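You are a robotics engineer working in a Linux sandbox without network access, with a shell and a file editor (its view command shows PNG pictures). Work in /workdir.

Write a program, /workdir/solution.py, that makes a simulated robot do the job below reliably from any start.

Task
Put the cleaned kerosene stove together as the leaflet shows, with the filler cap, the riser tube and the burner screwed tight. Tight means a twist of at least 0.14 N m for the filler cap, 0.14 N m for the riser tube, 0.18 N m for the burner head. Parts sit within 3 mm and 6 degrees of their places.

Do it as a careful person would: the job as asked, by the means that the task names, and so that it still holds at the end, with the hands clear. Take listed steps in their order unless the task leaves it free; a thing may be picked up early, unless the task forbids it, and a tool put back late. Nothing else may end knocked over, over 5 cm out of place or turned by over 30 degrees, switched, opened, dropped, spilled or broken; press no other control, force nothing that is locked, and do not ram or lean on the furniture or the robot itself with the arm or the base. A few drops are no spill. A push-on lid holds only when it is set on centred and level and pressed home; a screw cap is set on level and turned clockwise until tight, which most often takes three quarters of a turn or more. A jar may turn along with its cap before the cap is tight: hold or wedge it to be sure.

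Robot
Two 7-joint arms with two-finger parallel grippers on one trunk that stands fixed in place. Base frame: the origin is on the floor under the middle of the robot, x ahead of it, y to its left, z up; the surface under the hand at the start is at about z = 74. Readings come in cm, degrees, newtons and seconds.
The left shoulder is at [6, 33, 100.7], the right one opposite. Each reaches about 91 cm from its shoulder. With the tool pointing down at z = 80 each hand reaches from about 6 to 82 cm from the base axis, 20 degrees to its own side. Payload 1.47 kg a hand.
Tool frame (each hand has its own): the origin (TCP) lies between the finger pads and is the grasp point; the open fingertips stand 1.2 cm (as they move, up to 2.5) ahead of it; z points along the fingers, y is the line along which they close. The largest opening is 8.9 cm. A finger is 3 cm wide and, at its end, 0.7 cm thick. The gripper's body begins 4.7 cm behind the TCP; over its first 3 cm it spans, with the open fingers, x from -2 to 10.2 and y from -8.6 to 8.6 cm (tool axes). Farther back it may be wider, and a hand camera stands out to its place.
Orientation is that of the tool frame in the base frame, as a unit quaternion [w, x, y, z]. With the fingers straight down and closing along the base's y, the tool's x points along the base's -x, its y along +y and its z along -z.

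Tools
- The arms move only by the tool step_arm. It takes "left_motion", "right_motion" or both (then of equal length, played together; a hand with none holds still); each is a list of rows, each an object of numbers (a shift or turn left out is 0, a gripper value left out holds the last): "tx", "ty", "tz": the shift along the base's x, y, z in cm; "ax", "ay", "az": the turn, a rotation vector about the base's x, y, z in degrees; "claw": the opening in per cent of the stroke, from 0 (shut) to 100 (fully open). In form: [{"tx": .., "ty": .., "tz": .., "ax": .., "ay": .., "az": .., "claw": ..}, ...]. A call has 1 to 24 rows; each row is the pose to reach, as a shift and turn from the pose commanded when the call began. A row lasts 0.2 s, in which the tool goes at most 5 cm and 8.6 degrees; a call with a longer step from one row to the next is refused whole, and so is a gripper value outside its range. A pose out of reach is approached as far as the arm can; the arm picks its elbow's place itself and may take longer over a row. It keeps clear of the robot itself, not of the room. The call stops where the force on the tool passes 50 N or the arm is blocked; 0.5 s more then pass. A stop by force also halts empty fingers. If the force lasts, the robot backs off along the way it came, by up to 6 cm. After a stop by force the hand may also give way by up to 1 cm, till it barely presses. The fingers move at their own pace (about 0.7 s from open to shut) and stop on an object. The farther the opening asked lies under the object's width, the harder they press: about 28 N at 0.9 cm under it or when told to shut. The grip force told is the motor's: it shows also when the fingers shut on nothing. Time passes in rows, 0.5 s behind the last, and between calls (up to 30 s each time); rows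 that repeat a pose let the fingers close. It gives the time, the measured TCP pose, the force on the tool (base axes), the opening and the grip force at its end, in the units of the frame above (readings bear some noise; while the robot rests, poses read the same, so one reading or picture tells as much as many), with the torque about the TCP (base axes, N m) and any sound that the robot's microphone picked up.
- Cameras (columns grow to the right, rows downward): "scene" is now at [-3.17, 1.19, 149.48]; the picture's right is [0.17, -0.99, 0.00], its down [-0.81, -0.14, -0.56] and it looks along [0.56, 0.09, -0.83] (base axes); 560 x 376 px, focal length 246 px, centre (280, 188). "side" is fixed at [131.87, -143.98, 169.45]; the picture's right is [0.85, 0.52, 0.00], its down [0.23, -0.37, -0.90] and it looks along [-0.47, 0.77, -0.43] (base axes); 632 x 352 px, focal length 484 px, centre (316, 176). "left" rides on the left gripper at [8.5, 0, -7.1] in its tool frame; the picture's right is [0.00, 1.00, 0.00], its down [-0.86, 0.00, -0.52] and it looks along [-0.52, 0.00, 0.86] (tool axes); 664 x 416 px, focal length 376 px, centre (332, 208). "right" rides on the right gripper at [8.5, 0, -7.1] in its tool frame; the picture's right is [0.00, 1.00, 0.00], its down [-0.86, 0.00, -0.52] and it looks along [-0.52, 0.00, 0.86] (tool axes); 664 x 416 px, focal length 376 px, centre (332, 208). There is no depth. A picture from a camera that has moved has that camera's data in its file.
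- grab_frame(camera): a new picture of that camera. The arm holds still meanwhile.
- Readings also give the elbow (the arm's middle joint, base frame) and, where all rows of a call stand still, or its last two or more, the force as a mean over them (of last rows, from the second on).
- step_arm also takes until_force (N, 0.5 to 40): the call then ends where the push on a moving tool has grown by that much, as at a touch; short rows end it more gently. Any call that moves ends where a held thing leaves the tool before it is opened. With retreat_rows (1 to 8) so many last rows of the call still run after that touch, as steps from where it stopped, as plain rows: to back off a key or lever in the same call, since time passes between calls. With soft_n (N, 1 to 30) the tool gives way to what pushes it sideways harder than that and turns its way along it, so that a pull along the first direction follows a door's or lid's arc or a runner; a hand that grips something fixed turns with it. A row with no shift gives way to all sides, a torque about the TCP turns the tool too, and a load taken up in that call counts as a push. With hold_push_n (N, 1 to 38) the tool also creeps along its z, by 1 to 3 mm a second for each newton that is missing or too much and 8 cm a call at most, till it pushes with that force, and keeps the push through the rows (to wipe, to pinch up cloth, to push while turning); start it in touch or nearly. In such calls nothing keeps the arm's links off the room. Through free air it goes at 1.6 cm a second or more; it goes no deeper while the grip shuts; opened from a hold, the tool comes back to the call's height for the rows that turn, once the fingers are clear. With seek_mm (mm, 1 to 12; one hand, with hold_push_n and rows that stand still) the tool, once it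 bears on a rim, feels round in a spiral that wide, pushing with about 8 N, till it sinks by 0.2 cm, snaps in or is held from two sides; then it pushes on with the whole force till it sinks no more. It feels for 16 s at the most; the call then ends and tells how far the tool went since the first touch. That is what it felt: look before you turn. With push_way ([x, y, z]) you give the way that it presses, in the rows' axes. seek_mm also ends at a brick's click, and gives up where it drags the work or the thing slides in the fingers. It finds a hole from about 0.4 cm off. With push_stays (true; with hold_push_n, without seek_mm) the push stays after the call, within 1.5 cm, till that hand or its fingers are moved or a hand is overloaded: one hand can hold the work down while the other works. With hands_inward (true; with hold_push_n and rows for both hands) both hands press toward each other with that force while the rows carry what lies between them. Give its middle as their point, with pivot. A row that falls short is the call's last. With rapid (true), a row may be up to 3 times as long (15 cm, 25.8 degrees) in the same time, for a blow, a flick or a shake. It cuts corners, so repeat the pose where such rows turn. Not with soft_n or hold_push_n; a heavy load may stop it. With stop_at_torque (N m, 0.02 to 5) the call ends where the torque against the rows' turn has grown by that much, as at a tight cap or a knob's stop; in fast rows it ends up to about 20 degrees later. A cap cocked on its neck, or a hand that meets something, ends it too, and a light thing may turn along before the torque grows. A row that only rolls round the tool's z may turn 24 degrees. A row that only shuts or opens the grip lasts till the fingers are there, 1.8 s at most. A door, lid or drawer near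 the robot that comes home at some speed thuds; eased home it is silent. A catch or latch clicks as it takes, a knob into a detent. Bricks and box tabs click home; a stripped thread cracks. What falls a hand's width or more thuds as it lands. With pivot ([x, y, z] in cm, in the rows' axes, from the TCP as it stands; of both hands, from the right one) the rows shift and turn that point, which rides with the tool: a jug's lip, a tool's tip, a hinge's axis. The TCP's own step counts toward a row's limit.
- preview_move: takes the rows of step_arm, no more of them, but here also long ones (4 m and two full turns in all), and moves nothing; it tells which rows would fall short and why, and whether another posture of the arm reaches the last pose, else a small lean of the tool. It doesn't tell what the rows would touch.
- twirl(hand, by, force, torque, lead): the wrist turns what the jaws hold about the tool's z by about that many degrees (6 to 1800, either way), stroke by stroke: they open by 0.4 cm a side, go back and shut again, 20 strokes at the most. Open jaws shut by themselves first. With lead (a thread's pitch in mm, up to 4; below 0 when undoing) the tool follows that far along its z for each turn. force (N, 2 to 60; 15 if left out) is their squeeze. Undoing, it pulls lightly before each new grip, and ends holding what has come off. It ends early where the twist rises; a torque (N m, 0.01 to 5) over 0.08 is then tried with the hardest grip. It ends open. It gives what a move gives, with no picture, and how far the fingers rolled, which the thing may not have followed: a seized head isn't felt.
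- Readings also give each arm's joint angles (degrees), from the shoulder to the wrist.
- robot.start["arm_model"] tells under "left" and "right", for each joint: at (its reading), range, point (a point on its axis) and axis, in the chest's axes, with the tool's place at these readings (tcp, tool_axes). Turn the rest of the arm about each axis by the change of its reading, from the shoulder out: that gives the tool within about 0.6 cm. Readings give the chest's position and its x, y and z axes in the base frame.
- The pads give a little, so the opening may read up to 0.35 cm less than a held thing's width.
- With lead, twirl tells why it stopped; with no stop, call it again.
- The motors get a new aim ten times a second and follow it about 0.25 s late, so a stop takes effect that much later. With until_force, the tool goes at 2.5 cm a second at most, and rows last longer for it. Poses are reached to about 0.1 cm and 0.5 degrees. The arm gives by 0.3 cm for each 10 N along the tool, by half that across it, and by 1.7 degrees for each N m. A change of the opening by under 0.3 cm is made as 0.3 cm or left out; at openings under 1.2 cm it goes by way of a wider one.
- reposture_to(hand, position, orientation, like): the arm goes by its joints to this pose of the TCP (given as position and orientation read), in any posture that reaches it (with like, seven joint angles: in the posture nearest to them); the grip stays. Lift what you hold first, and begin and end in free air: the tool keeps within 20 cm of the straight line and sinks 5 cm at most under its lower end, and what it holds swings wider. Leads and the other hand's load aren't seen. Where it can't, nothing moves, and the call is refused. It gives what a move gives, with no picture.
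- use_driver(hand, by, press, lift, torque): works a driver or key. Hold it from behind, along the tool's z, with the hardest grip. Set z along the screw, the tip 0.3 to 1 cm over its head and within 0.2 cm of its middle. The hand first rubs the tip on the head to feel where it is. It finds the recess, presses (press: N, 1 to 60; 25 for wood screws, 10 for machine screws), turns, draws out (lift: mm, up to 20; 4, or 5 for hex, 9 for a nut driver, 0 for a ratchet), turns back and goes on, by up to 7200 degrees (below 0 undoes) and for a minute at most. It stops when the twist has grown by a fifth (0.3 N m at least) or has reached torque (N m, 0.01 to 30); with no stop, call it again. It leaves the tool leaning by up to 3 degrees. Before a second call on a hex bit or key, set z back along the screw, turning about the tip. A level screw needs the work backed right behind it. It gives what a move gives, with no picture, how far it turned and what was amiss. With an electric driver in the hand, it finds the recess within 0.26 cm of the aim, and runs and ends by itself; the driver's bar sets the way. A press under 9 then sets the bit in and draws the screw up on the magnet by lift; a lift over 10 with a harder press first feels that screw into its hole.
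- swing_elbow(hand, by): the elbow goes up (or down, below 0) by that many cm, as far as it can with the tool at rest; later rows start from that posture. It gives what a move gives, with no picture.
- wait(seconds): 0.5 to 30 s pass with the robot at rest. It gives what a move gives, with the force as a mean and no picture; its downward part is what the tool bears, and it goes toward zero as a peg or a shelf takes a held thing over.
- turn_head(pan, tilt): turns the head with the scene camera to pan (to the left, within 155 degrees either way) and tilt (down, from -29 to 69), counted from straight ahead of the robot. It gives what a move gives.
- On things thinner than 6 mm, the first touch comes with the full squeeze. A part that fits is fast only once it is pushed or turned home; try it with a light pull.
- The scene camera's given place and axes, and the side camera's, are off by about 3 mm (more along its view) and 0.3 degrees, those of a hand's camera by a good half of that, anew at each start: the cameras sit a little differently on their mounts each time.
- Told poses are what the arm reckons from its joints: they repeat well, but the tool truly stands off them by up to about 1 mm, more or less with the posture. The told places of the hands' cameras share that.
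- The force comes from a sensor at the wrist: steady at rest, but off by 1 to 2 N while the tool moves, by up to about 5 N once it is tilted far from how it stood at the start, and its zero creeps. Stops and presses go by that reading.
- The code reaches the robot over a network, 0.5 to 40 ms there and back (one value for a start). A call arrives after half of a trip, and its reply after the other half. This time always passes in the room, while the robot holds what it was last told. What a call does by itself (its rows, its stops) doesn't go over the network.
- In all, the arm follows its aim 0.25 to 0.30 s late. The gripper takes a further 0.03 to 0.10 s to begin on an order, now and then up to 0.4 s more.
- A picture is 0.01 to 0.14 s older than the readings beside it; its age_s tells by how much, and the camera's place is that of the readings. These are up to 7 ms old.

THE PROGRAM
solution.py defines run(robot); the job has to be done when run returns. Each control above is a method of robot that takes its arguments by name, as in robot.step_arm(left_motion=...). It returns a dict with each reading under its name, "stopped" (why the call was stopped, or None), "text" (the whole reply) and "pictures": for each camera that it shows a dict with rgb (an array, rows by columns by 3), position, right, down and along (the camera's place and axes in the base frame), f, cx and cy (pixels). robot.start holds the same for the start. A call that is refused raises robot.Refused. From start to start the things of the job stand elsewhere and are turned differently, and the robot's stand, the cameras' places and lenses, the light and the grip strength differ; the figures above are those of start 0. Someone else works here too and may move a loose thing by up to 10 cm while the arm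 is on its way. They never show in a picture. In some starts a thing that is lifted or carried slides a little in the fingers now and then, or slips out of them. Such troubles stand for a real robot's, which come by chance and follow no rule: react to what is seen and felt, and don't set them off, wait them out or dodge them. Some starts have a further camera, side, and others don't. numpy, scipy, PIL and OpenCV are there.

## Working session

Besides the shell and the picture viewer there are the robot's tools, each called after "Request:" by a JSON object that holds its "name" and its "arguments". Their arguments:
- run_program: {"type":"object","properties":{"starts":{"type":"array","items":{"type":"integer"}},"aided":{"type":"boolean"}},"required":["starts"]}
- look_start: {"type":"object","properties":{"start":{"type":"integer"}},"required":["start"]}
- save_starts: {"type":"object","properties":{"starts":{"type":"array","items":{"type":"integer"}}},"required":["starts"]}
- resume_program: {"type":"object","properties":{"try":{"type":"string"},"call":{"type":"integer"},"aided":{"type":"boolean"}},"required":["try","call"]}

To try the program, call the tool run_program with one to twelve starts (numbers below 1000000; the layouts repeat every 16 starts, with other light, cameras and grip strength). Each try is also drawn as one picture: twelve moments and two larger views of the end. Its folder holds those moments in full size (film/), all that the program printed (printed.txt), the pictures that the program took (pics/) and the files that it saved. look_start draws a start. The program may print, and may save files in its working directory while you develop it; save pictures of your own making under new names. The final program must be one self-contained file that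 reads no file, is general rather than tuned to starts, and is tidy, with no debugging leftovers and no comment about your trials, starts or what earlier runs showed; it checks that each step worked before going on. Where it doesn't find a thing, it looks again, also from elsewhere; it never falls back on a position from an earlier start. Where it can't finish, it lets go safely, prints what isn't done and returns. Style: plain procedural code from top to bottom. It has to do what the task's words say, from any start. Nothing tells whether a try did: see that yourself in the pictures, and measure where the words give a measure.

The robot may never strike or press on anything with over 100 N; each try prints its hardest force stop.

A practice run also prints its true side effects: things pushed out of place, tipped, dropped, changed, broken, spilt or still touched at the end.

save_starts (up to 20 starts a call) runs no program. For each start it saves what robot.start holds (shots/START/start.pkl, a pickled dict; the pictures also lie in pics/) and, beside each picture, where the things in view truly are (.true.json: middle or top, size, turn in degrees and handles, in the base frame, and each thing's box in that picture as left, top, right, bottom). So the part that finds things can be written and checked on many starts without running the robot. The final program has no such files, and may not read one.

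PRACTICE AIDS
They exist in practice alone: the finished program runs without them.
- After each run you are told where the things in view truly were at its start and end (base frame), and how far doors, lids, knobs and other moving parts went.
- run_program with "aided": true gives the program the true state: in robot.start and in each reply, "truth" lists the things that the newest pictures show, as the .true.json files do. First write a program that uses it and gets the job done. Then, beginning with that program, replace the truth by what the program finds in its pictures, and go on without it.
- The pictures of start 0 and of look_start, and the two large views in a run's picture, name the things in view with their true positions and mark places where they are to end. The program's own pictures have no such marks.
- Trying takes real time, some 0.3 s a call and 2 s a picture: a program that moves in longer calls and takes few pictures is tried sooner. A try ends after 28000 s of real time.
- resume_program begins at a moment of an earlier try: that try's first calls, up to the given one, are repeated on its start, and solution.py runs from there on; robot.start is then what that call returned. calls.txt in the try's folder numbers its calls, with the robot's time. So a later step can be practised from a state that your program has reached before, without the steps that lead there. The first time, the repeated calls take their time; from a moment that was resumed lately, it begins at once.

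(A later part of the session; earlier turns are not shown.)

```bash
cd /workdir && cat src/35_search.py src/55_survey.py
```

```text
# ------------------------------------------------------------ searching for things

BRASS, DARK, RED, GREY, PLAIN, FRESH = range(2, 8)
TONES = {'pan ring': DARK, 'flame cap': DARK, 'flame ring': None, 'leg': None, 'pump plunger': RED, 'board': GREY, 'rack': GREY}
LEVEL = ('tank body', 'tank fittings', 'rack blocks', *PLATES)
INVERTIBLE = ('filler cap', 'pump plunger', 'spirit cup', 'burner head', 'flame cap')
CUE_STEP = np.float32(1 / 30)   # cues are kept as bytes, in steps of this size
TEMPLATES = {}


def middle(name):
    V = SHAPES[name]['V']
    return (V.min(0) + V.max(0)) / 2


def rests(name):
    """The rotations in which a thing can rest on a flat top, but for its heading."""
    if name in PROFILES and name not in LEVEL:
        half = np.array(PROFILES[name], float)
        hull = cv2.convexHull(np.float32(np.r_[half, half * [-1, 1]]))[:, 0]
        sides = np.roll(hull, -1, 0) - hull
        tilts = {round(abs(heading(side))) for side in sides if np.linalg.norm(side) > 1.1} | {180}
        return [rot(Y, tilt) for tilt in sorted(tilts) if tilt < 170 or name in INVERTIBLE]
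    return [rot(X, 90), rot(X, -90), rot(Y, 78.3), rot(Y, -90)] if name == 'leg' else [np.eye(3)]


def template(name, R):
    """For the thing turned by R and seen from above: 40 points on its silhouette and 24 on any of its edges.

    Each comes with its outward normal, about the thing's middle and in its own axes.
    """
    eye = frame(R.T @ rot(X, 180), middle(name) + R.T @ Z * 40)
    view = {'T': eye, 'f': 800, 'centre': np.array([500, 500]), 'rgb': np.empty((1000, 1000, 0)), 'hiders': []}
    points = []
    for rim, count in ((True, 40), (False, 24)):
        own, pixels, normal, _ = outline(view, SHAPES[name], np.eye(4), rim=rim)
        order = np.argsort(np.arctan2(*(pixels - 500).T))
        pick = order[np.arange(count) * len(order) // count]
        points.append(np.stack([own[pick] - middle(name), normal[pick] @ eye[:3, :2].T]))
    return np.concatenate(points, 1).astype(np.float32)


def brass(rgb):
    """How surely each pixel is yellowish, or so bright that it has no colour left."""
    r, g, b = np.moveaxis(rgb, -1, 0)
    yellow = np.minimum(((r - b) / (r + b + 10) - 0.12) / 0.15, ((g - b) / (np.abs(r - b) + 5) - 0.2) / 0.2)
    return np.clip(np.maximum(yellow, (rgb.min(-1) - 215) / 20), 0, 1)


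def silhouettes(view, shapes):
    mask = np.zeros(view['rgb'].shape[:2], np.uint8)
    for shape, T in shapes:
        for corners in project(view, apply(T, shape['V']))[0][shape['F']]:
            cv2.fillConvexPoly(mask, np.int32(np.clip(corners, -9999, 9999)), 1)
    return mask


def cues(view, blur):
    """For each pixel: the direction of its edge (two numbers), its four tones, whether it is in plain view, and fresh too."""
    if blur not in view['cues']:
        light = np.log(view['rgb'] + 12)
        gx, gy = (cv2.Sobel(light, -1, k, 1 - k, scale=1 / 8) for k in (1, 0))
        xx, yy, xy = (gx * gx).sum(2), (gy * gy).sum(2), (gx * gy).sum(2)
        edges = np.dstack([xx - yy, 2 * xy]) / (xx + yy + 0.004)[..., None]
        red = np.clip(3 * (light[..., 0] + light[..., 2] - 2 * light[..., 1]) - 1, 0, 1)
        grey = np.clip(4 * (light[..., 0] - light[..., 2]), -9, 0.5)
        maps = np.dstack([edges * (1 + blur / 3) * view['fresh'][..., None], brass(view['rgb']), 10 - 2.5 * light.mean(2), red, grey])
        maps = cv2.GaussianBlur(maps, (0, 0), blur)
        plain = cv2.erode(1 - silhouettes(view, view['hiders']), np.ones((7, 7)), borderValue=0)
        maps = np.dstack([maps, plain, plain * view['fresh']]) / CUE_STEP
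        view['cues'][blur] = np.clip(maps.round(), -127, 127).astype(np.int8).reshape(-1, 8)
    return view['cues'][blur]


def cues_at(view, blur, u):
    """The cues at pixels, which are given as columns and rows."""
    h, w = view['rgb'].shape[:2]
    index = np.clip(u[1] + 0.5, 0, h - 1).astype(int) * w + np.clip(u[0] + 0.5, 0, w - 1).astype(int)
    return cues(view, blur).take(index, 0) * CUE_STEP


def templates(name, rotations, eye):
    """A thing's templates, which of them suits each of many poses, and its rotation; eye points from each to the camera."""
    if name not in TEMPLATES:
        rolled = [rot(X, 90) @ rot(Z, roll) for roll in range(0, 360, 20)] if name == 'leg' else rests(name)
        turned = [rot(Y, -a) for a in range(0, 181, 10)] if name in PROFILES else rolled
        TEMPLATES[name] = np.array([template(name, R) for R in turned]), np.array([R[2] for R in turned])
    shapes, sides = TEMPLATES[name]
    if name not in PROFILES:
        return shapes, np.argmax((eye[:, None] @ rotations)[:, 0] @ sides.T, 1), rotations
    axis = rotations[:, :, 2]
    side = np.cross(axis, eye) + 1e-6
    sine = np.linalg.norm(side, axis=1)
    side /= sine[:, None]
    slant = np.degrees(np.arctan2(sine, (axis * eye).sum(1)))
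    return shapes, np.round(slant / 10).astype(int), np.stack([np.cross(side, axis), side, axis], 2)


def likeness(name, views, centres, rotations, blur, step=1):
    """How well the views show the thing at each of many poses of its middle; about 1 at best."""
    total, seen = np.zeros((2, len(centres)))
    tone, rim = TONES.get(name, BRASS), 40 // step
    for view in views:
        some = inside(view, project(view, centres)[0], -12 * np.abs(SHAPES[name]['V'][:, :2]).max())
        eye = view['T'][:3, 3] - centres[some]
        shapes, which, R = templates(name, rotations[some], eye)
        own = shapes[:, :, ::step][which]
        points, normals = (own @ np.float32(R.transpose(0, 2, 1) @ view['T'][:3, :3])[:, None]).transpose(1, 3, 0, 2)
        points = points - np.float32(eye @ view['T'][:3, :3]).T[:, :, None]
        slope = points[:2] / np.maximum(points[2], 0.5)
        n = normals[:2] - slope * normals[2]
        n /= np.sqrt(n[0] ** 2 + n[1] ** 2 + 1e-9)
        u = slope * np.float32(view['f']) + np.float32(view['centre'])[:, None, None]
        on = cues_at(view, blur, u)
        within, beyond = (cues_at(view, blur, (u + side * (1 + blur) * n)[..., :rim]) for side in (-1, 1))
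        score = ((on[..., 0] * (n[0] ** 2 - n[1] ** 2) + on[..., 1] * 2 * n[0] * n[1]) * on[..., PLAIN]).mean(1)
        if tone:
            contrast = (np.clip(within[..., tone] - beyond[..., tone], -1, 1) * on[:, :rim, FRESH]).mean(1)
            score = 0.6 * score + (0.4 * contrast if tone != RED else np.minimum(contrast, 0.25))
        if tone in (DARK, None):
            score -= 0.5 * (within[..., BRASS] * on[:, :rim, PLAIN]).mean(1)
        total[some] += score
        seen[some] += on[..., PLAIN].mean(1)
    return total / (np.maximum(seen, min(0.8 * len(views), 1.5)) + 0.1 * min(len(views), 2))


def promising(name, views, spots):
    """The spots where the views show the thing's colour."""
    tone = TONES.get(name, BRASS)
    if tone not in (BRASS, RED) or name == 'rack blocks':
        return spots
    shown = np.zeros(len(spots), bool)
    for height in (1.5, 3, 7):
        there = np.array([cues_at(view, 3, project(view, np.c_[spots, np.full(len(spots), TABLE + height)])[0].T) for view in views])
        shown |= (there[..., tone] * there[..., PLAIN]).sum(0) > 0.25 * there[..., PLAIN].sum(0)
    if not shown.any():
        return spots
    return spots[cKDTree(spots[shown]).query(spots, distance_upper_bound=5)[0] < (4 if tone == RED else 1)]


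def ground(points):
    """The height of the table, or of the plate on it, under each point."""
    height = np.full(points.shape[:-1], TABLE)
    for name, (low, high) in PLATES.items():
        if name in POSES:
            own = apply(np.linalg.inv(POSES[name]), points)
            height[(own[..., 0] > low[0]) & (own[..., 0] < high[0]) & (own[..., 1] > low[1]) & (own[..., 1] < high[1])] += PLATE
    return height


def resting(name, centres, rotations):
    """The heights at which the middle of a thing so placed and turned touches the ground."""
    if name in LEVEL:
        return np.full(len(centres), TABLE + middle(name)[2])
    points = (POINTS[name][::1 + len(POINTS[name]) // 500] - middle(name)) @ rotations.transpose(0, 2, 1)
    return (ground(points + centres[:, None]) - points[..., 2]).max(1) + PLATE * (name == 'pan ring')


def laid(name, spot, R):
    """The pose of a thing that rests, turned by R, with its middle over the spot."""
    centre = np.r_[spot, 0.0]
    centre[2] = resting(kind(name), centre[None], R[None])[0]
    return frame(R, centre - R @ middle(kind(name)))


def search(name, views, spots, count=12):
    """The likeliest poses of a thing that rests near one of the spots (x, y), the best first, with their likeness."""
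    size = np.ptp(SHAPES[name]['V'], axis=0).max()
    spots = promising(name, views, spots)
    if size > 30:
        spots = spots[np.unique(np.round(spots / 1.5), axis=0, return_index=True)[1]]
    centres = np.c_[spots, np.zeros(len(spots))]
    floor = TABLE if name in LEVEL else ground(centres)
    found = []
    for rest in rests(name):
        centres[:, 2] = floor + resting(name, np.zeros((1, 3)), rest[None]) - TABLE
        round_ = name in PROFILES and abs(rest[2, 2]) > 0.99
        for yaw in np.arange(0, 360, 360 if round_ else 30 if size < 10 else 8):
            R = rot(Z, yaw) @ rest
            score = likeness(name, views, centres, np.broadcast_to(R, (len(spots), 3, 3)), 6 if size > 30 else 3, 2)
            found += [(score[i], centres[i].copy(), R) for i in np.argsort(-score)[:40]]
    seeds = []
    for score, centre, R in sorted(found, key=lambda f: -f[0]):
        if len(seeds) < count and all(np.linalg.norm(centre - c) > 1.5 or angle(R[:, 2], S[:, 2]) > 35 for c, S in seeds):
            seeds.append((centre, R))
    best = []
    for T, score in sorted((anneal(name, views, *seed, size) for seed in seeds), key=lambda f: -f[1]):
        if all(distance(T, P)[0] > 0.5 or angle(T[:3, 2], P[:3, 2]) > 12 for P, _ in best):
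            best.append((T, score))
    return best


def anneal(name, views, centre, R, size):
    """Climbs to the likeliest low resting pose near the given one by trying ever smaller changes."""
    chance = np.random.default_rng(0)
    lean = 0 if name in LEVEL else 0.8 / size
    for width, blur in ((1, 3), (1, 3), (0.7, 2), (0.5, 2), (0.5, 1), (0.35, 1), (0.25, 1), (0.15, 1)):
        change = chance.normal(0, width, (200, 6)) * [0.5, 0.5, 0, lean, lean, 1.2 / size]
        change[:80, 3:5], change[0] = 0, 0
        centres, rotations = centre + change[:, :3], Rotation.from_rotvec(change[:, 3:]).as_matrix() @ R
        centres[:, 2] = resting(name, centres, rotations)
        score = likeness(name, views, centres, rotations, blur)
        best = np.argmax(score - 0.4 * centres[:, 2])
        centre, R = centres[best], rotations[best]
    return frame(R, centre - R @ middle(name)), score[best]


def refine(name, T, views, reach=(4, 2.5, 2)):
    """Fits the pose of a resting thing from a close guess; where the ground is even, it lies flat on it."""
    spread = np.array([0.5, 0.5, 0.5, 5, 5, 5.0])
    floor = ground(apply(T, POINTS[name]))
    if name in ('tank', *PLATES):
        T, spread = frame(rot(Z, heading(T[:3, 0])), [*T[:2, 3], TABLE]), [0.5, 0.5, 0.08, 0.15, 0.15, 4]
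    elif abs(T[2, 2]) > 0.98 and np.ptp(floor[apply(T, POINTS[name])[:, 2] < T[2, 3] + 9]) == 0 or abs(T[2, 2]) > 0.995:
        T = laid(name, apply(T, middle(name))[:2], swing(T[:3, 2], Z * T[2, 2]) @ T[:3, :3])
        spread = [0.5, 0.5, 0.08, 0.7, 0.7, 5]
    return fit(SHAPES[name], T, views, spread, reach)


def candidates(name, views, spots):
    """Fitted poses of a thing that rests near one of the spots, the best first, each with its merit."""
    guesses = search({'tank': 'tank body', 'rack': 'rack blocks'}.get(name, name), views, spots)
    if name == 'tank':
        rotations = np.array([rot(Z, yaw) for yaw in range(0, 360, 2)])
        centres = guesses[0][0][:3, 3] + rotations @ middle('tank fittings')
        score = likeness('tank fittings', views, centres, rotations, 2)
        peaks = np.nonzero(score == ndimage.maximum_filter1d(score, 15, mode='wrap'))[0]
        guesses = [anneal('tank fittings', views, centres[i], rotations[i], 18) for i in sorted(peaks, key=lambda i: -score[i])[:3]]
    elif name in PLATES:
        both = [T @ turn(Z, half) for T, _ in guesses[:2] for half in (0, 180)]
        guesses = sorted((anneal(name, views, apply(T, middle(name)), T[:3, :3], 30) for T in both), key=lambda f: -f[1])
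    found = []
    for T, score in guesses[:5]:
        if not found or score > 0.7 * guesses[0][1]:
            T, support = refine(name, T, views)
            found.append((T, (score + support) / 2 - 0.06 * (T[2, 2] < -0.9)))
    return sorted(found, key=lambda f: -f[1])
# ------------------------------------------------------------ finding things

STATIONS = {'right': [(44, -33, 90, 12), (34, -18, 0, 22), (44, 0, -80, 15), (55, -14, 140, 22)],
            'left': [(48, 42, -90, 12), (36, 26, 0, 22), (46, 8, 80, 15), (57, 30, -140, 22)]}
SMALL = ('filler cap', 'spirit cup', 'burner head', 'riser tube', 'flame cap', 'flame ring', 'pump plunger')
TOP = np.mgrid[16:84:0.8, -56:62:0.8].reshape(2, -1).T
STAND = np.mgrid[4:16:0.8, -24:24:0.8].reshape(2, -1).T   # the robot's plate between its arms, which is level with the table
SURE, FOUND, LIKELY = 0.5, 0.35, 0.3   # merits of a sighting


def centre_of(name):
    return apply(POSES[name], middle(kind(name)))


def near(centre, radius):
    spots = np.mgrid[-radius:radius + 0.1:0.6, -radius:radius + 0.1:0.6].reshape(2, -1).T
    return spots[np.linalg.norm(spots, axis=1) <= radius] + centre[:2]


def vacant(name, spots):
    """The spots that no other thing is known to take up."""
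    others = [apply(T, POINTS[kind(thing)]) for thing, T in POSES.items() if thing != name]
    points = np.vstack([p[(p[:, 2] > TABLE + PLATE + 0.3) & (p[:, 2] < TABLE + 6)] for p in others])
    spots = spots[cKDTree(points[:, :2]).query(spots, distance_upper_bound=1)[0] > 0.7]
    return spots[cKDTree(STATE['clutter'][:, :2]).query(spots, distance_upper_bound=2)[0] > 1.5]


def find_clutter(views, least):
    """Points that fill the large, light things which are no part of the stove, such as the leaflet.

    Those that cover less than least cm2 are left out.
    """
    grid = np.mgrid[30:105:2, -70:70:2, TABLE + 0.5:TABLE + 29:2].transpose(1, 2, 3, 0)
    seen, empty = np.zeros((2, *grid.shape[:3]), bool)
    for view in views:
        maps = cues_at(view, 1, np.indices(view['fresh'].shape)[::-1])
        light = (maps[..., BRASS] > 0.5) | (maps[..., DARK] < np.median(maps[..., DARK][maps[..., PLAIN] > 0]) - 0.7)
        light = cv2.morphologyEx(np.float32(light), cv2.MORPH_CLOSE, np.ones((25, 25)))
        u = project(view, grid)[0]
        plain = cues_at(view, 1, np.moveaxis(u, -1, 0))[..., PLAIN] > 0
        seen |= plain
        empty |= plain & (sample(light, u) < 0.5)
    feet = grid[:, :, 0]
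    stove = cKDTree(np.vstack([apply(T, POINTS[kind(name)])[:, :2] for name, T in POSES.items()]))
    footprint = ndimage.binary_opening((seen & ~empty)[..., 0] & (stove.query(feet[..., :2])[0] > 3), np.ones((3, 3)))
    labels = ndimage.label(footprint)[0]
    footprint &= 4 * np.bincount(labels.ravel())[labels] >= least
    return np.r_[grid[footprint[..., None] & ~empty], NOTHING]


def overview(hand):
    """Pictures of the hand's half of the table from high above it, from other places each time."""
    engage(hand)
    aside = rot(Z, 130 * STATE['surveys']) @ X * 6 * (STATE['surveys'] > 0)
    views = []
    for (x, y, azimuth, slant), opening in zip(STATIONS[hand], (STROKE, 6.5, 4.0, STROKE)):
        go(hand, camera_pose(hand, aside + (x, y, TABLE), azimuth, slant, 45), opening)
        views.append(look(hand))
    return views


def record(name, T):
    """Takes T as a thing's pose. The parts that are on the tank go along with it."""
    if name == 'tank' and name in POSES:
        change = T @ np.linalg.inv(POSES[name])
        POSES.update({part: change @ POSES[part] for part in STATE['mounted']})
    POSES[name] = T


def find(name, views, spots):
    """Finds a thing near one of the spots. A doubtful sighting counts only till there is a better one."""
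    T, merit = candidates(name, views, spots)[0]
    if merit > LIKELY or name not in (*POSES, 'tank', 'rack'):
        record(name, T)
        note(name, merit)


def find_all(views):
    """Finds all that is not on the stove yet. The board, which is hard to tell from the table, is sought round the pan ring."""
    find('rack', views, TOP)
    if not ('tank' in POSES and find_stove(views)):
        find('tank', views, TOP)
    if not {'tank', 'rack'} <= POSES.keys():
        raise Trouble('the tank and the rack were not both found')
    if 'pan ring' not in STATE['taken']:
        find('pan ring', views, TOP)
        find('board', views, near(centre_of('pan ring'), 19))
        find('pan ring', views, near(centre_of('pan ring'), 2))
    POSES.update({leg: POSES['rack'] @ slot for leg, slot in zip(LEGS, RACK_SLOTS) if leg not in STATE['taken']})
    STATE['clutter'] = find_clutter(views, 160)
    for name in SMALL:
        if name not in STATE['mounted']:
            find(name, views, vacant(name, TOP))
    STATE['clutter'] = find_clutter(views, 36)


def survey():
    """Looks over the whole table with both hands and finds the things on it."""
    views = []
    for hand in HANDS:
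        views += overview(hand)
        if not STATE['surveys']:
            calibrate(hand, views[-4:])
    STATE['surveys'] += 1
    find_all(views)
    STATE['overview'] = [{**view, 'cues': {}} for view in views]


def among(name, views):
    """The views with all the things that may hide the named one."""
    but = (name, *PLATES, *(STATE[hand]['load'] for hand in HANDS))
    others = [(SHAPES[kind(thing)], T) for thing, T in POSES.items() if thing not in but]
    return [{**view, 'hiders': view['hiders'] + others} for view in views]


def viewpoints(hand, name):
    """Two tool poses from which the hand sees a thing from different sides, and their merit, which is -9 if there are none."""
    range_, slant = {'pan ring': (32, 30), 'leg': (30, 45), 'tank': (34, 25)}.get(kind(name), (22, 35))
    tree, poses, azimuth = surroundings(hand), {}, heading(tool(hand)[:3, 0])
    opening = gap(hand) if STATE[hand]['load'] else STROKE
    for aside in range(-180, 180, 30):
        for cost, (farther, flatter) in enumerate(((0, 0), (5, -10), (0, 15), (11, -20), (8, 20), (0, 30), (18, -25), (28, -25))):
            T = camera_pose(hand, centre_of(name), azimuth + aside, slant + flatter, range_ + farther)
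            merit = ease(hand, T, [opening], tree) if room_at(hand, T, opening, tree) > 2.2 else None
            if merit is not None:
                poses[aside] = (merit - cost / 8, T)
                break
    pairs = [(poses[a][0] + poses[b][0] - abs(a) / 1000 - abs(abs(a - b) - 90) / 100, a, b)
             for a in poses for b in poses if 0 < abs(a - b) <= 150]
    merit, *sides = max(pairs, default=[-9])
    return merit, [poses[aside][1] for aside in sides]


def look_at(name):
    """Two pictures of a thing from different sides, taken by the hand that is best placed."""
    plans = {hand: viewpoints(hand, name) for hand in HANDS}
    hand = max(HANDS, key=lambda hand: plans[hand][0] + 0.3 * (hand == STATE['engaged']))
    if not plans[hand][1]:
        raise Trouble('neither hand can look at the %s' % name)
    engage(hand)
    views = []
    for T in plans[hand][1]:
        go(hand, T, None if STATE[hand]['load'] else STROKE)
        views.append(look(hand))
    return views


def best_fit(shape, starts, views, spread, reach):
    """The best of the fits from several starting poses, of which the first is more likely than the others."""
    fits = [fit(shape, T, views, spread, reach) for T in starts]
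    return fits[np.argmax([support + 0.05 * (k == 0) for k, (_, support) in enumerate(fits)])]


def polish(name, T, views, steps, spread, reach=(4, 2.5, 2)):
    """Fits a part from T and from poses shifted by the steps either way, since thin walls have edges close together."""
    starts = [T] + [shift(side * step) @ T for step in steps for side in (1, -1)]
    return best_fit(SHAPES[kind(name)], starts, views, spread, reach)


def refit(name, T, views):
    """Fits a part that does not lie on the ground, allowing that it sits higher than was thought, or askew."""
    ups = [T @ shift(0, 0, up) for up in (0, 0.5, 1.1)]
    lean = min(10, 60 / np.ptp(SHAPES[kind(name)]['V'], axis=0).max())
    starts = ups + [ups[1] @ turn(rot(Z, a) @ X, lean) for a in range(0, 360, 90)]
    spread = [0.25, 0.25, 0.3, lean / 2, lean / 2, 0.01 if name in PROFILES else 3]
    return best_fit(SHAPES[kind(name)], starts, among(name, views), spread, (8, 4, 2.5, 2))


def propped(name):
    """Whether a part was last seen in the rack or on the stove."""
    return name in STATE['fallen'] or (abs(POSES[name][2, 2]) > 0.9 if name in LEGS else centre_of(name)[2] > TABLE + 6)


def sight(name):
    """Finds a loose part anew: where it was last seen, then round there, then on the whole table."""
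    for _ in range(4):
        if name in STATE['lost']:
            recover(name)
        views, before = look_at(name), centre_of(name)
        T, merit = refit(name, POSES[name], views) if propped(name) else candidates(kind(name), views, near(before, 1.8))[0]
        if merit < (LIKELY if propped(name) else SURE):
            T, merit = max(candidates(kind(name), views, vacant(name, near(before, 14)))[:1] + [(T, merit)], key=lambda f: f[1])
        if merit > LIKELY:
            POSES[name] = T
        if merit > LIKELY and abs(T[2, 2]) < 0.995:
            POSES[name] = polish(name, T, among(name, views), 0.3 * np.eye(3), [0.3] * 3 + [3] * 3)[0]
        if wrong_way_round(name, POSES[name], views):
            POSES[name] = reversed_cap(POSES[name])
        if name in STATE['fallen']:
            POSES[name] = settled(name, POSES[name])
        note(name, merit)
        moved = np.linalg.norm(centre_of(name) - before)
        if merit > LIKELY and moved < 0.5 or merit > 0.42 and moved < 3:
            return
        if merit <= LIKELY and name in STATE['taken']:
            STATE['fallen'].setdefault(name, ([POSES[name]], POSES[name]))
            STATE['lost'].add(name)
        elif merit <= LIKELY:
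            survey()
    raise Trouble('the %s was not found' % name)


def find_stove(views, but=None):
    """Fits the tank, with the parts that sit firmly on it but the named one, to the views. Returns whether they show it there."""
    before, firm = POSES['tank'], ['tank'] + [name for name in STATE['mounted'] if name in SMALL and name != but]
    loose = [(SHAPES[kind(name)], POSES[name]) for name in STATE['mounted'] if name not in firm]
    shape = mesh(*[(apply(np.linalg.inv(before) @ POSES[name], V), F) for name in firm for V, F in SOLIDS[name]])
    level = frame(rot(Z, heading(before[:3, 0])), [*before[:2, 3], TABLE])
    T, support = best_fit(shape, [level @ turn(Z, a) for a in (0, 6, -6, 12, -12)],
                          [{**view, 'hiders': view['hiders'] + loose} for view in views], [0.4, 0.4, 0.1, 0.05, 0.05, 3], (8, 4, 2.5, 2))
    if support > 0.25:
        record('tank', T)
    note('tank', support)
    return support > 0.25


def seek_stove():
    """Looks for the tank round where it was last seen."""
    for _ in range(2):
        views = look_at('tank')
        T, merit = candidates('tank', views, near(centre_of('tank'), 13))[0]
        if merit > 0.2:
            record('tank', T)
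        if find_stove(views):
            return
    raise Trouble('the tank was not found')
```

```bash
cd /workdir && cat src/60_grasp.py
```

```text
# ------------------------------------------------------------------ grasping

# Grips: the width, the height of the grip's middle, how far the fingertips reach beyond it,
# and by how much the tool may lean off the part's axis.
GRIPS = {'filler cap': [(2.86, 0.95, 0.5, (0,)), (2.86, 0.9, 0.3, (30, 45, 60, 75)), (2.86, 0.45, 0.15, (115, 130, 145))],
         'pump plunger': [(2.38, 6.45, 1.0, (0, 20, 40)), (2.38, 6.45, 0.25, (60, 75, 90, 115, 140))],
         'riser tube': [(2.64, 1.1, 0.65, (0,)), (2.64, 1.15, 0.4, (35, 65, 75, 90)), (2.64, 1.15, 0.1, (45, 55))],
         'spirit cup': [(5.38, 0.7, 0.45, (0,)), (5.38, 0.9, 0.3, (35, 50)), (5.38, 0.25, 0.15, (130, 145, 153))],
         'burner head': [(4.18, 4.15, 0.5, (0,)), (5.36, 3.35, 0.9, (20, 35, 50, 65, 90, 150)), (5.36, 3.1, 0.45, (115, 125, 135))],
         'flame ring': [(4.98, 1.1, 0.6, (0,)), (4.98, 1.2, 0.25, (20, 35, 50))],
         'flame cap': [(2.36, 1.75, 0.4, (0,)), (3.38, 1.1, 0.3, (30, 50, 65, 90, 125, 150))],
         'leg': [(0.48, 15.5, 1.9, (0, 20, 35)),
                 *((width, height, reach, leans) for height in (10, 6.5, 3, 13.5)
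                   for width, reach, leans in ((0.98, 0.1, (90,)), (0.98, -0.97, (55, 125)), (0.48, 0.3, (90,)), (0.48, -0.7, (55, 125))))],
         'pan ring': [(2.7, 0.55, 1.0, (0,)), (2.7, 0.55, 0.35, (0,))]}
PROBES = [(0, 0), (0, 0.08), (0, -0.08), (0.28, 0), (-0.28, 0), (0, 0.16), (0, -0.16), (0.28, 0.1), (-0.28, -0.1),
          (0.28, -0.1), (-0.28, 0.1), (0.55, 0), (-0.55, 0), (0, 0.25), (0, -0.25),
          (0.55, 0.1), (-0.55, -0.1), (0.55, -0.1), (-0.55, 0.1)]


def grasp(name, grip, lean, roll=0):
    """A tool pose in the part's frame: rolled about the part's axis and leaning off it about the jaws' line."""
    width, height, reach, _ = grip
    return (shift(0, 7.54 * (name == 'pan ring'), height) @ turn(Z, roll) @ turn(X, 180) @ turn(Y, lean)
            @ shift(0, 0, reach - fingertip(width)))


def grasps(name):
    """All grasps of a part as (awkwardness, tool pose, width), the easiest first.

    A grasp is awkward as far as it leans, or if it hides a leg's arm or the plunger's rod from the camera.
    A small part may also be taken by its ends, or with the edges of the fingers.
    """
    def hides(lean, roll):
        return name in LEGS and roll == 180 and abs(lean) < 45 or name == 'pump plunger' and 30 < lean < 70

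    found = []
    for grip in GRIPS[kind(name)]:
        rolls = (0, 180) if name == 'pan ring' else (0,) if name in PROFILES else (0, 180) if grip[0] < 0.6 else (90, 270)
        found += [(abs(lean) + 100 * hides(lean, roll), grasp(name, grip, lean, roll), grip[0])
                  for lean in sorted({side * lean for lean in grip[3] for side in (1, -1)}) for roll in rolls]
    if name in SMALL:
        length, (_, plain, width) = 2 * middle(name)[2], found[0]
        found += [(90, shift(0, 0, length / 2) @ turn(X, 90) @ shift(0, 0, 0.4 - fingertip(length)), length)]
        found += [(160, plain @ shift(aside, 0, 0), width) for aside in (0.9, -0.9)]
    return sorted(found, key=lambda f: f[0])


def alike(name, P):
    """The poses that differ from P only by a roll of a round part, and are worth trying."""
    if name not in PROFILES:
        return [P]
    level = frame(rot(Z, heading(P[:3, 2])) @ rot(Y, angle(P[:3, 2], Z)), P[:3, 3])
    return [level @ turn(Z, roll) for roll in range(0, 360, 15)]


def way_out(P):
    """The direction in which a part at P is lifted."""
    return P[:3, 2] if P[2, 2] > 0.7 else Z


def can_lift(hand, T, way, width, tree):
    return (all(clearance(shift(length * way) @ T, width, tree.data) > least for length, least in ((2, 0), (4, 0.3), (6, 0.8), (9, 0.8)))
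            and posture(hand, shift(8.7 * way) @ T) is not None)


def ways_to_hold(hand, name, P, G, width, tree, spares):
    """The ways in which the jaws can shut or open on a part at P with the grasp G, as (ease, pose, opening), the best first."""
    for spare in spares:
        ways = [(ease(hand, Q @ G, (width + spare, width), tree), Q) for Q in alike(name, P)]
        ways = [(merit + 0.1 * spare, Q, width + spare) for merit, Q in ways
                if merit is not None and can_lift(hand, Q @ G, way_out(P), width, tree)]
        if ways:
            return sorted(ways, key=lambda way: -way[0])
    return []


def workable(name, P, choices, trees, spares=(2.0, 1.4, 0.9, 0.6)):
    """Those of the choices (hand, number of the grasp) that work on a part at P, each with its ways."""
    every = grasps(name)
    found = {(hand, k): ways_to_hold(hand, name, P, *every[k][1:], trees[hand], spares) for hand, k in choices}
    return {choice: ways for choice, ways in found.items() if ways}


def sideways(name, G):
    """Whether the grasp G is one for a lying leg."""
    return name in LEGS and G[2, 2] > -0.7


def top_grasps(name, hand, goal, tree):
    """The numbers of the plain grasps at a leg's top with which the hand can put it at goal."""
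    return [k for _, k in workable(name, goal, [(hand, k) for k in range(5)], {hand: tree}, [0.8])]


def endings(name, goal, choices, trees):
    """The options that put a part at goal. A leg that is held from the side, square and low, gets there by the other hand."""
    every = grasps(name)
    found = workable(name, goal, [(hand, k) for hand, k in choices if not sideways(name, every[k][1])], trees, [0.8])
    low = [(hand, k) for hand, k in choices if name in LEGS and abs(every[k][1][2, 2]) < 0.1 and every[k][1][2, 3] < 11]
    for hand in HANDS if low else ():
        if top_grasps(name, hand, goal, trees[hand]):
            found.update({(giver, k): [(every[k][1][2, 3] / 30 - 0.8,)] for giver, k in low if giver != hand})
    return found


def best_plan(name, takes, puts):
    """The best of the options that serve both to take a part and to put it; its merit is -9 if there is none."""
    plans = [{'merit': -9}]
    for hand, k in sorted(takes.keys() & puts.keys()):
        (awkward, G, width), (merit, P, opening), ways = grasps(name)[k], takes[hand, k][0], puts[hand, k]
        plans.append({'merit': merit + ways[0][0] + 0.02 * min(len(ways), 5) - awkward / 300 - 0.3 * STATE['tried'][name, hand, k],
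                      'hand': hand, 'number': k, 'pose': P, 'grasp': G, 'width': width, 'opening': opening})
    return max(plans, key=lambda plan: plan['merit'])


def free_spots(name, cloud):
    """A few spots with even ground and room for the part, amid the things that stand on the table."""
    corners = np.vstack([apply(POSES[thing], SHAPES[thing]['V'])[:, :2] for thing in ('tank', *PLATES)])
    spots = TOP[Delaunay(corners).find_simplex(TOP) >= 0][::3]
    size = 3 if name in LEGS else np.ptp(SHAPES[name]['V'], axis=0).max() / 2 + 0.5
    rim = np.array([rot(Z, a) @ X * size for a in range(0, 360, 30)])
    even = np.ptp(ground(np.c_[spots, 0 * spots[:, 0]][:, None] + rim), axis=1) == 0
    room = cloud.query(spots)[0]
    merit = np.minimum(room, 10) - np.linalg.norm(spots - centre_of(name)[:2], axis=1) / 20
    chosen = []
    for i in np.argsort(-merit):
        if even[i] and room[i] > size + 0.5 and all(np.linalg.norm(spots[i] - spot) > 7 for spot in chosen):
            chosen.append(spots[i])
    return chosen[:5]


def places_to_lay(name):
    """Poses in which the part can be set down for a while, the most upright first."""
    points = things(name)
    cloud = cKDTree(points[points[:, 2] > TABLE + PLATE + 0.3, :2])
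    spots = free_spots(name, cloud)
    steady = rests('leg')[:2] if name in LEGS else [rest for rest in rests(name) if rest[2, 2] > -0.6]
    places = [laid(name, spot, rot(Z, yaw) @ rest) for rest in steady for spot in spots
              for yaw in range(0, 360, 360 if rest[2, 2] > 0.99 else 45)]
    slots = [POSES['rack'] @ slot for leg, slot in zip(LEGS, RACK_SLOTS) if leg == name]
    return [P for P in places if cloud.query(apply(P, POINTS[kind(name)])[:, :2])[0].min() > 0.8] + slots


def stopovers(name, places, takes, finals, trees):
    """Yields (merit, plan, place) for the places where the part can be laid and then be taken better, or is at least more upright."""
    for place in places:
        plan = best_plan(name, takes, workable(name, place, takes, trees, [0.8]))
        if plan['merit'] > -5:
            then = best_plan(name, workable(name, place, finals, trees, [1.4]), finals)
            if then['merit'] > -5 or place[2, 2] > POSES[name][2, 2] + 0.4:
                yield plan['merit'] + then['merit'] + place[2, 2], plan, place


def route(name, goal):
    """A plan that brings the part to goal, or else to a place where it is laid down and taken anew.

    Returns the plan and that place, or None for either. If the hand cannot get low enough, the place is just above the ground.
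    """
    trees = {hand: surroundings(hand, name) for hand in HANDS}
    for most, good in ((0, 0.6), (180, -5)):
        choices = [(hand, k) for hand in HANDS for k, (awkward, _, _) in enumerate(grasps(name)) if awkward <= most]
        takes = workable(name, POSES[name], choices, trees)
        plan = best_plan(name, takes, endings(name, goal, takes, trees))
        if plan['merit'] > good:
            return plan, None
    finals = endings(name, goal, choices, trees)
    for above in (0, 0.35):
        routes = list(islice(stopovers(name, [shift(0, 0, above) @ P for P in places_to_lay(name)], takes, finals, trees), 12))
        if routes:
            return max(routes, key=lambda way: way[0])[1:]
    return None, None


def take(name, plan):
    """Picks a part up, or takes it from the other hand, after a last look at it from just before the grasp."""
    hand, P, G, width = plan['hand'], plan['pose'], plan['grasp'], plan['width']
    go(hand, P @ G @ shift(0, 0, -5), min(plan['opening'] + 1, STROKE))
    view = look(hand)
    spread = [0.15, 0.15, 0.15, 0.7, 0.7, 0.01 if name in PROFILES else 1]
    T, support = polish(name, P, among(name, [view]), 0.25 * view['T'][:3, :2].T, spread, (7, 4, 2.5, 2))
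    log('  last look', round(support, 2), T[:3, 3] - P[:3, 3], round(distance(T, P)[1], 1))
    if support < 0.2:
        raise Trouble('the %s is no longer where it was seen' % name)
    move(hand, T @ G @ shift(0, 0, -3.5), opening=plan['opening'])
    deeper = 0.3 * sideways(name, G)   # a lying leg is so flat that the fingertips must touch the ground
    move(hand, T @ G @ shift(0, 0, deeper), 1.0, until_force=4)
    reached = distance(tool(hand), T @ G @ shift(0, 0, deeper / 2))[0] < 0.3
    if reached:
        set_gap(hand, max(width - 1.0, 0))
    log('took', name, reached, gap(hand), width, (np.linalg.inv(T @ G) @ tool(hand))[:3, 3])
    if not reached or abs(gap(hand) - width) > 0.4:
        set_gap(hand, plan['opening'])
        move(hand, T @ G @ shift(0, 0, -5))
        raise Trouble('the fingers missed the %s' % name)
    grip = np.linalg.inv(tool(hand)) @ T
    grip[1, 3] -= apply(grip @ G, [0, 0, 2])[1]
    STATE[hand].update({'load': name, 'grip': grip, 'held at': gap(hand)})
    STATE['taken'].add(name)
    if STATE[other(hand)]['load'] == name:
        let_go(other(hand))
    move(hand, shift(6 * way_out(T)) @ tool(hand))


def pinch(hand):
    """The middle of where the pads touch the load, in the tool's frame."""
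    points = apply(STATE[hand]['grip'], POINTS[kind(STATE[hand]['load'])])
    pad = [1.5, 9, fingertip(gap(hand)) - 0.1]
    away = gap(hand) / 2 - np.abs(points[:, 1]) + np.maximum(np.c_[np.abs(points[:, :2]), points[:, 2]] - pad, 0).sum(1)
    return np.average(points, 0, np.exp((away.min() - away) / 0.1)) * [1, 0, 1]


def end_shown(view, points):
    """How clearly the picture shows an edge where the points end toward its top, and none short of that."""
    pixels = project(view, points)[0]
    end = pixels[pixels[:, 1] < pixels[:, 1].min() + 1].mean(0)
    there, before = (edge_peaks(view, end + [[0, back]], np.array([[0, -1.0]]), reach)[1].max() for back, reach in ((0, 2.5), (13, 9)))
    return there - before


def in_hand(hand, view):
    """Measures how the load sits in the fingers, where it may have slid or swung. Returns the share of its edges that are seen.

    A fit that hides some of the edges counts for less, and one that meets the small end of a leg's foot for more.
    """
    name, grip, pads = STATE[hand]['load'], STATE[hand]['grip'], shift(pinch(hand))
    shape = SHAPES[kind(name)]
    seen = {**view, 'T': STATE[hand]['mount'], 'hiders': [(hider, np.eye(4)) for hider, _ in view['hiders'][:2]]}
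    own = {**shape, 'V': apply(np.linalg.inv(pads) @ grip, shape['V']), 'N': shape['N'] @ grip[:3, :3].T}
    down, step = -view['tool'][2, :3] * [1, 0, 1], min(10, 50 / np.ptp(own['V'], axis=0).max())
    spread = [0.12, 0.05, 0.3, 1, 0.5, 1] if name in LEGS else [0.12, 0.05, 0.12, 4 if name == 'pan ring' else 1, 3, 1]
    usual, fits = max(len(outline(seen, own, pads)[0]), 150), []
    for k in sorted(range(-10, 11), key=abs):
        for slide in np.arange(0, slack(name) + 0.1, 0.5):
            T, support = fit(own, shift(down * slide) @ pads @ turn(Y, step * k), [seen], spread, (8, 4, 2.5, 2))
            shown = min(len(outline(seen, own, T)[0]) / usual, 1)
            foot = end_shown(seen, apply(T, own['V'])) if name in LEGS else 0
            fits.append((support * np.sqrt(shown) + 0.13 * foot + 0.05 * (k == 0) + 0.015 * (k == slide == 0), support, T))
        _, support, T = max(fits, key=lambda f: f[0])
        if k >= 2 and support > 0.35:
            break
    log('in hand', round(support, 2), T[:3, 3] - pads[:3, 3], rotvec(T[:3, :3]))
    STATE[hand]['grip'] = T @ np.linalg.inv(pads) @ grip
    view['hiders'][2] = (shape, view['tool'] @ STATE[hand]['grip'])
    if wrong_way_round(name, STATE[hand]['grip'], [seen]):
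        STATE[hand]['grip'] = reversed_cap(STATE[hand]['grip'])
        raise Trouble('the %s is the wrong way round' % name)
    return support


def carry_to(hand, P):
    """The tool pose that puts the load at P."""
    return P @ np.linalg.inv(STATE[hand]['grip'])


def ways_to_put(hand, goal):
    name, G = STATE[hand]['load'], np.linalg.inv(STATE[hand]['grip'])
    return [way[1] for way in ways_to_hold(hand, name, goal, G, gap(hand) + 0.1, surroundings(hand), [0.7])]


def let_go(hand):
    name = STATE[hand]['load']
    POSES[name], STATE[hand]['load'] = tool(hand) @ STATE[hand]['grip'], None
    set_gap(hand, gap(hand) + 0.9)
    move(hand, tool(hand) @ shift(0, 0, -5))


def hand_over(hand):
    """Holds a leg, which it has by the side, aslant in free air for the other hand to take by the top. Returns that hand."""
    name, taker, tree, meetings = STATE[hand]['load'], other(hand), cKDTree(things()), []
    _, G, width = grasps(name)[min(top_grasps(name, taker, seat(name), surroundings(taker)), default=0)]
    for x, y, z, yaw, roll in np.mgrid[38:55:8, -20:21:10, 86:101:7, 0:360:30, 0:360:90].reshape(5, -1).T:
        P = frame(rot(Z, yaw) @ rot(Y, 45) @ rot(Z, roll), (x, y, z)) @ shift(0, 0, -10)
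        T = carry_to(hand, P)
        giving = ease(hand, T, [3], tree) if angle(T[:3, 2], -Z) < 60 and room_at(hand, T, 3, tree, True) > 2.2 else None
        if giving is not None:
            taking = ease(taker, P @ G, (width + 3, width), cKDTree(np.r_[tree.data, arm_points(hand, posture(hand, T), 3)]))
            if taking is not None:
                meetings.append((giving + taking - z / 200, T))
    if not meetings:
        raise Trouble('there is no room to hand the %s over' % name)
    engage(hand)
    log('meeting', len(meetings), round(max(m[0] for m in meetings), 2))
    go(hand, max(meetings, key=lambda meeting: meeting[0])[1])
    in_hand(hand, look(hand))
    take(name, {'hand': taker, 'pose': tool(hand) @ STATE[hand]['grip'], 'grasp': G, 'width': width, 'opening': width + 2})
    return taker


def load_from(hand, goal):
    """Where the load is, in the goal's frame."""
    return (np.linalg.inv(goal) @ tool(hand) @ STATE[hand]['grip'])[:3, 3]


def lower(hand, goal, force, beyond):
    """Lowers the load along the goal's axis till it meets the force or is so far beyond. Returns its height above the goal."""
    move(hand, carry_to(hand, goal @ shift(0, 0, -beyond)), 0.4, until_force=force)
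    log('  lowered', round(load_from(hand, goal)[2], 2))
    return load_from(hand, goal)[2]


def probe(hand, goal, entry):
    """Lowers a long part into its hole, trying a little aside as long as it meets the rim. Returns whether it went in.

    A part that meets no bottom has gone past the hole.
    """
    for dx, dy in PROBES:
        aside = goal @ shift(dx, dy, 0)
        move(hand, carry_to(hand, aside @ shift(0, 0, max(load_from(hand, goal)[2], entry) + 0.4)))
        height = lower(hand, aside, 3, 1.2)
        if 0.6 < height < entry - 0.3:
            height = lower(hand, aside, 8, 1.2)
        if height < entry - 1:
            return -1 < height < entry - 2
    return False


def feel(hand, goal):
    """Lowers a round part onto its seat, feeling round for the way in if it meets the rim. Returns whether it went in."""
    beyond = 0.15 if STATE[hand]['load'] == 'pan ring' else 0.6
    move(hand, carry_to(hand, goal @ shift(0, 0, load_from(hand, goal)[2])))
    if lower(hand, goal, 7, beyond) > 0.22:
        play(hand, [row()] * 4, hold_push_n=9, seek_mm=4, push_way=(-goal[:3, 2]).tolist())
        log('seek', load_from(hand, goal))
    x, y, height = load_from(hand, goal)
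    return height <= 0.22 or lower(hand, goal @ shift(x, y, 0), 7, beyond) <= 0.22


def insert(hand, goal, entry):
    """Brings the load straight down to the goal, which it begins to enter at the height entry, and lets go."""
    name = STATE[hand]['load']
    above = carry_to(hand, goal @ shift(0, 0, entry + slack(name) + 1))
    if np.linalg.norm(load_from(hand, goal)[:2]) > 2 or distance(tool(hand), above)[1] > 10:
        go(hand, above)
    if not (probe(hand, goal, entry) if entry > 2 else feel(hand, goal)):
        move(hand, shift(goal[:3, 2] * (entry + 2)) @ tool(hand))
        raise Trouble('the %s did not go in' % name)
    let_go(hand)


def lay_down(hand, places):
    """Sets the load down gently at the first of the places that the hand can reach."""
    name = STATE[hand]['load']
    engage(hand)
    for place in places:
        for P in ways_to_put(hand, shift(0, 0, 0.35) @ place)[:1]:
            in_rack = name in LEGS and P[2, 2] > 0.9
            go(hand, carry_to(hand, shift(0, 0, 8 if in_rack else 4) @ P))
            in_hand(hand, look(hand))
            if in_rack:
                return insert(hand, place, 3)
            move(hand, carry_to(hand, shift(0, 0, -1.3) @ P), 0.4, until_force=3)
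            return let_go(hand)
    raise Trouble('there is no place to lay the %s down' % name)
```

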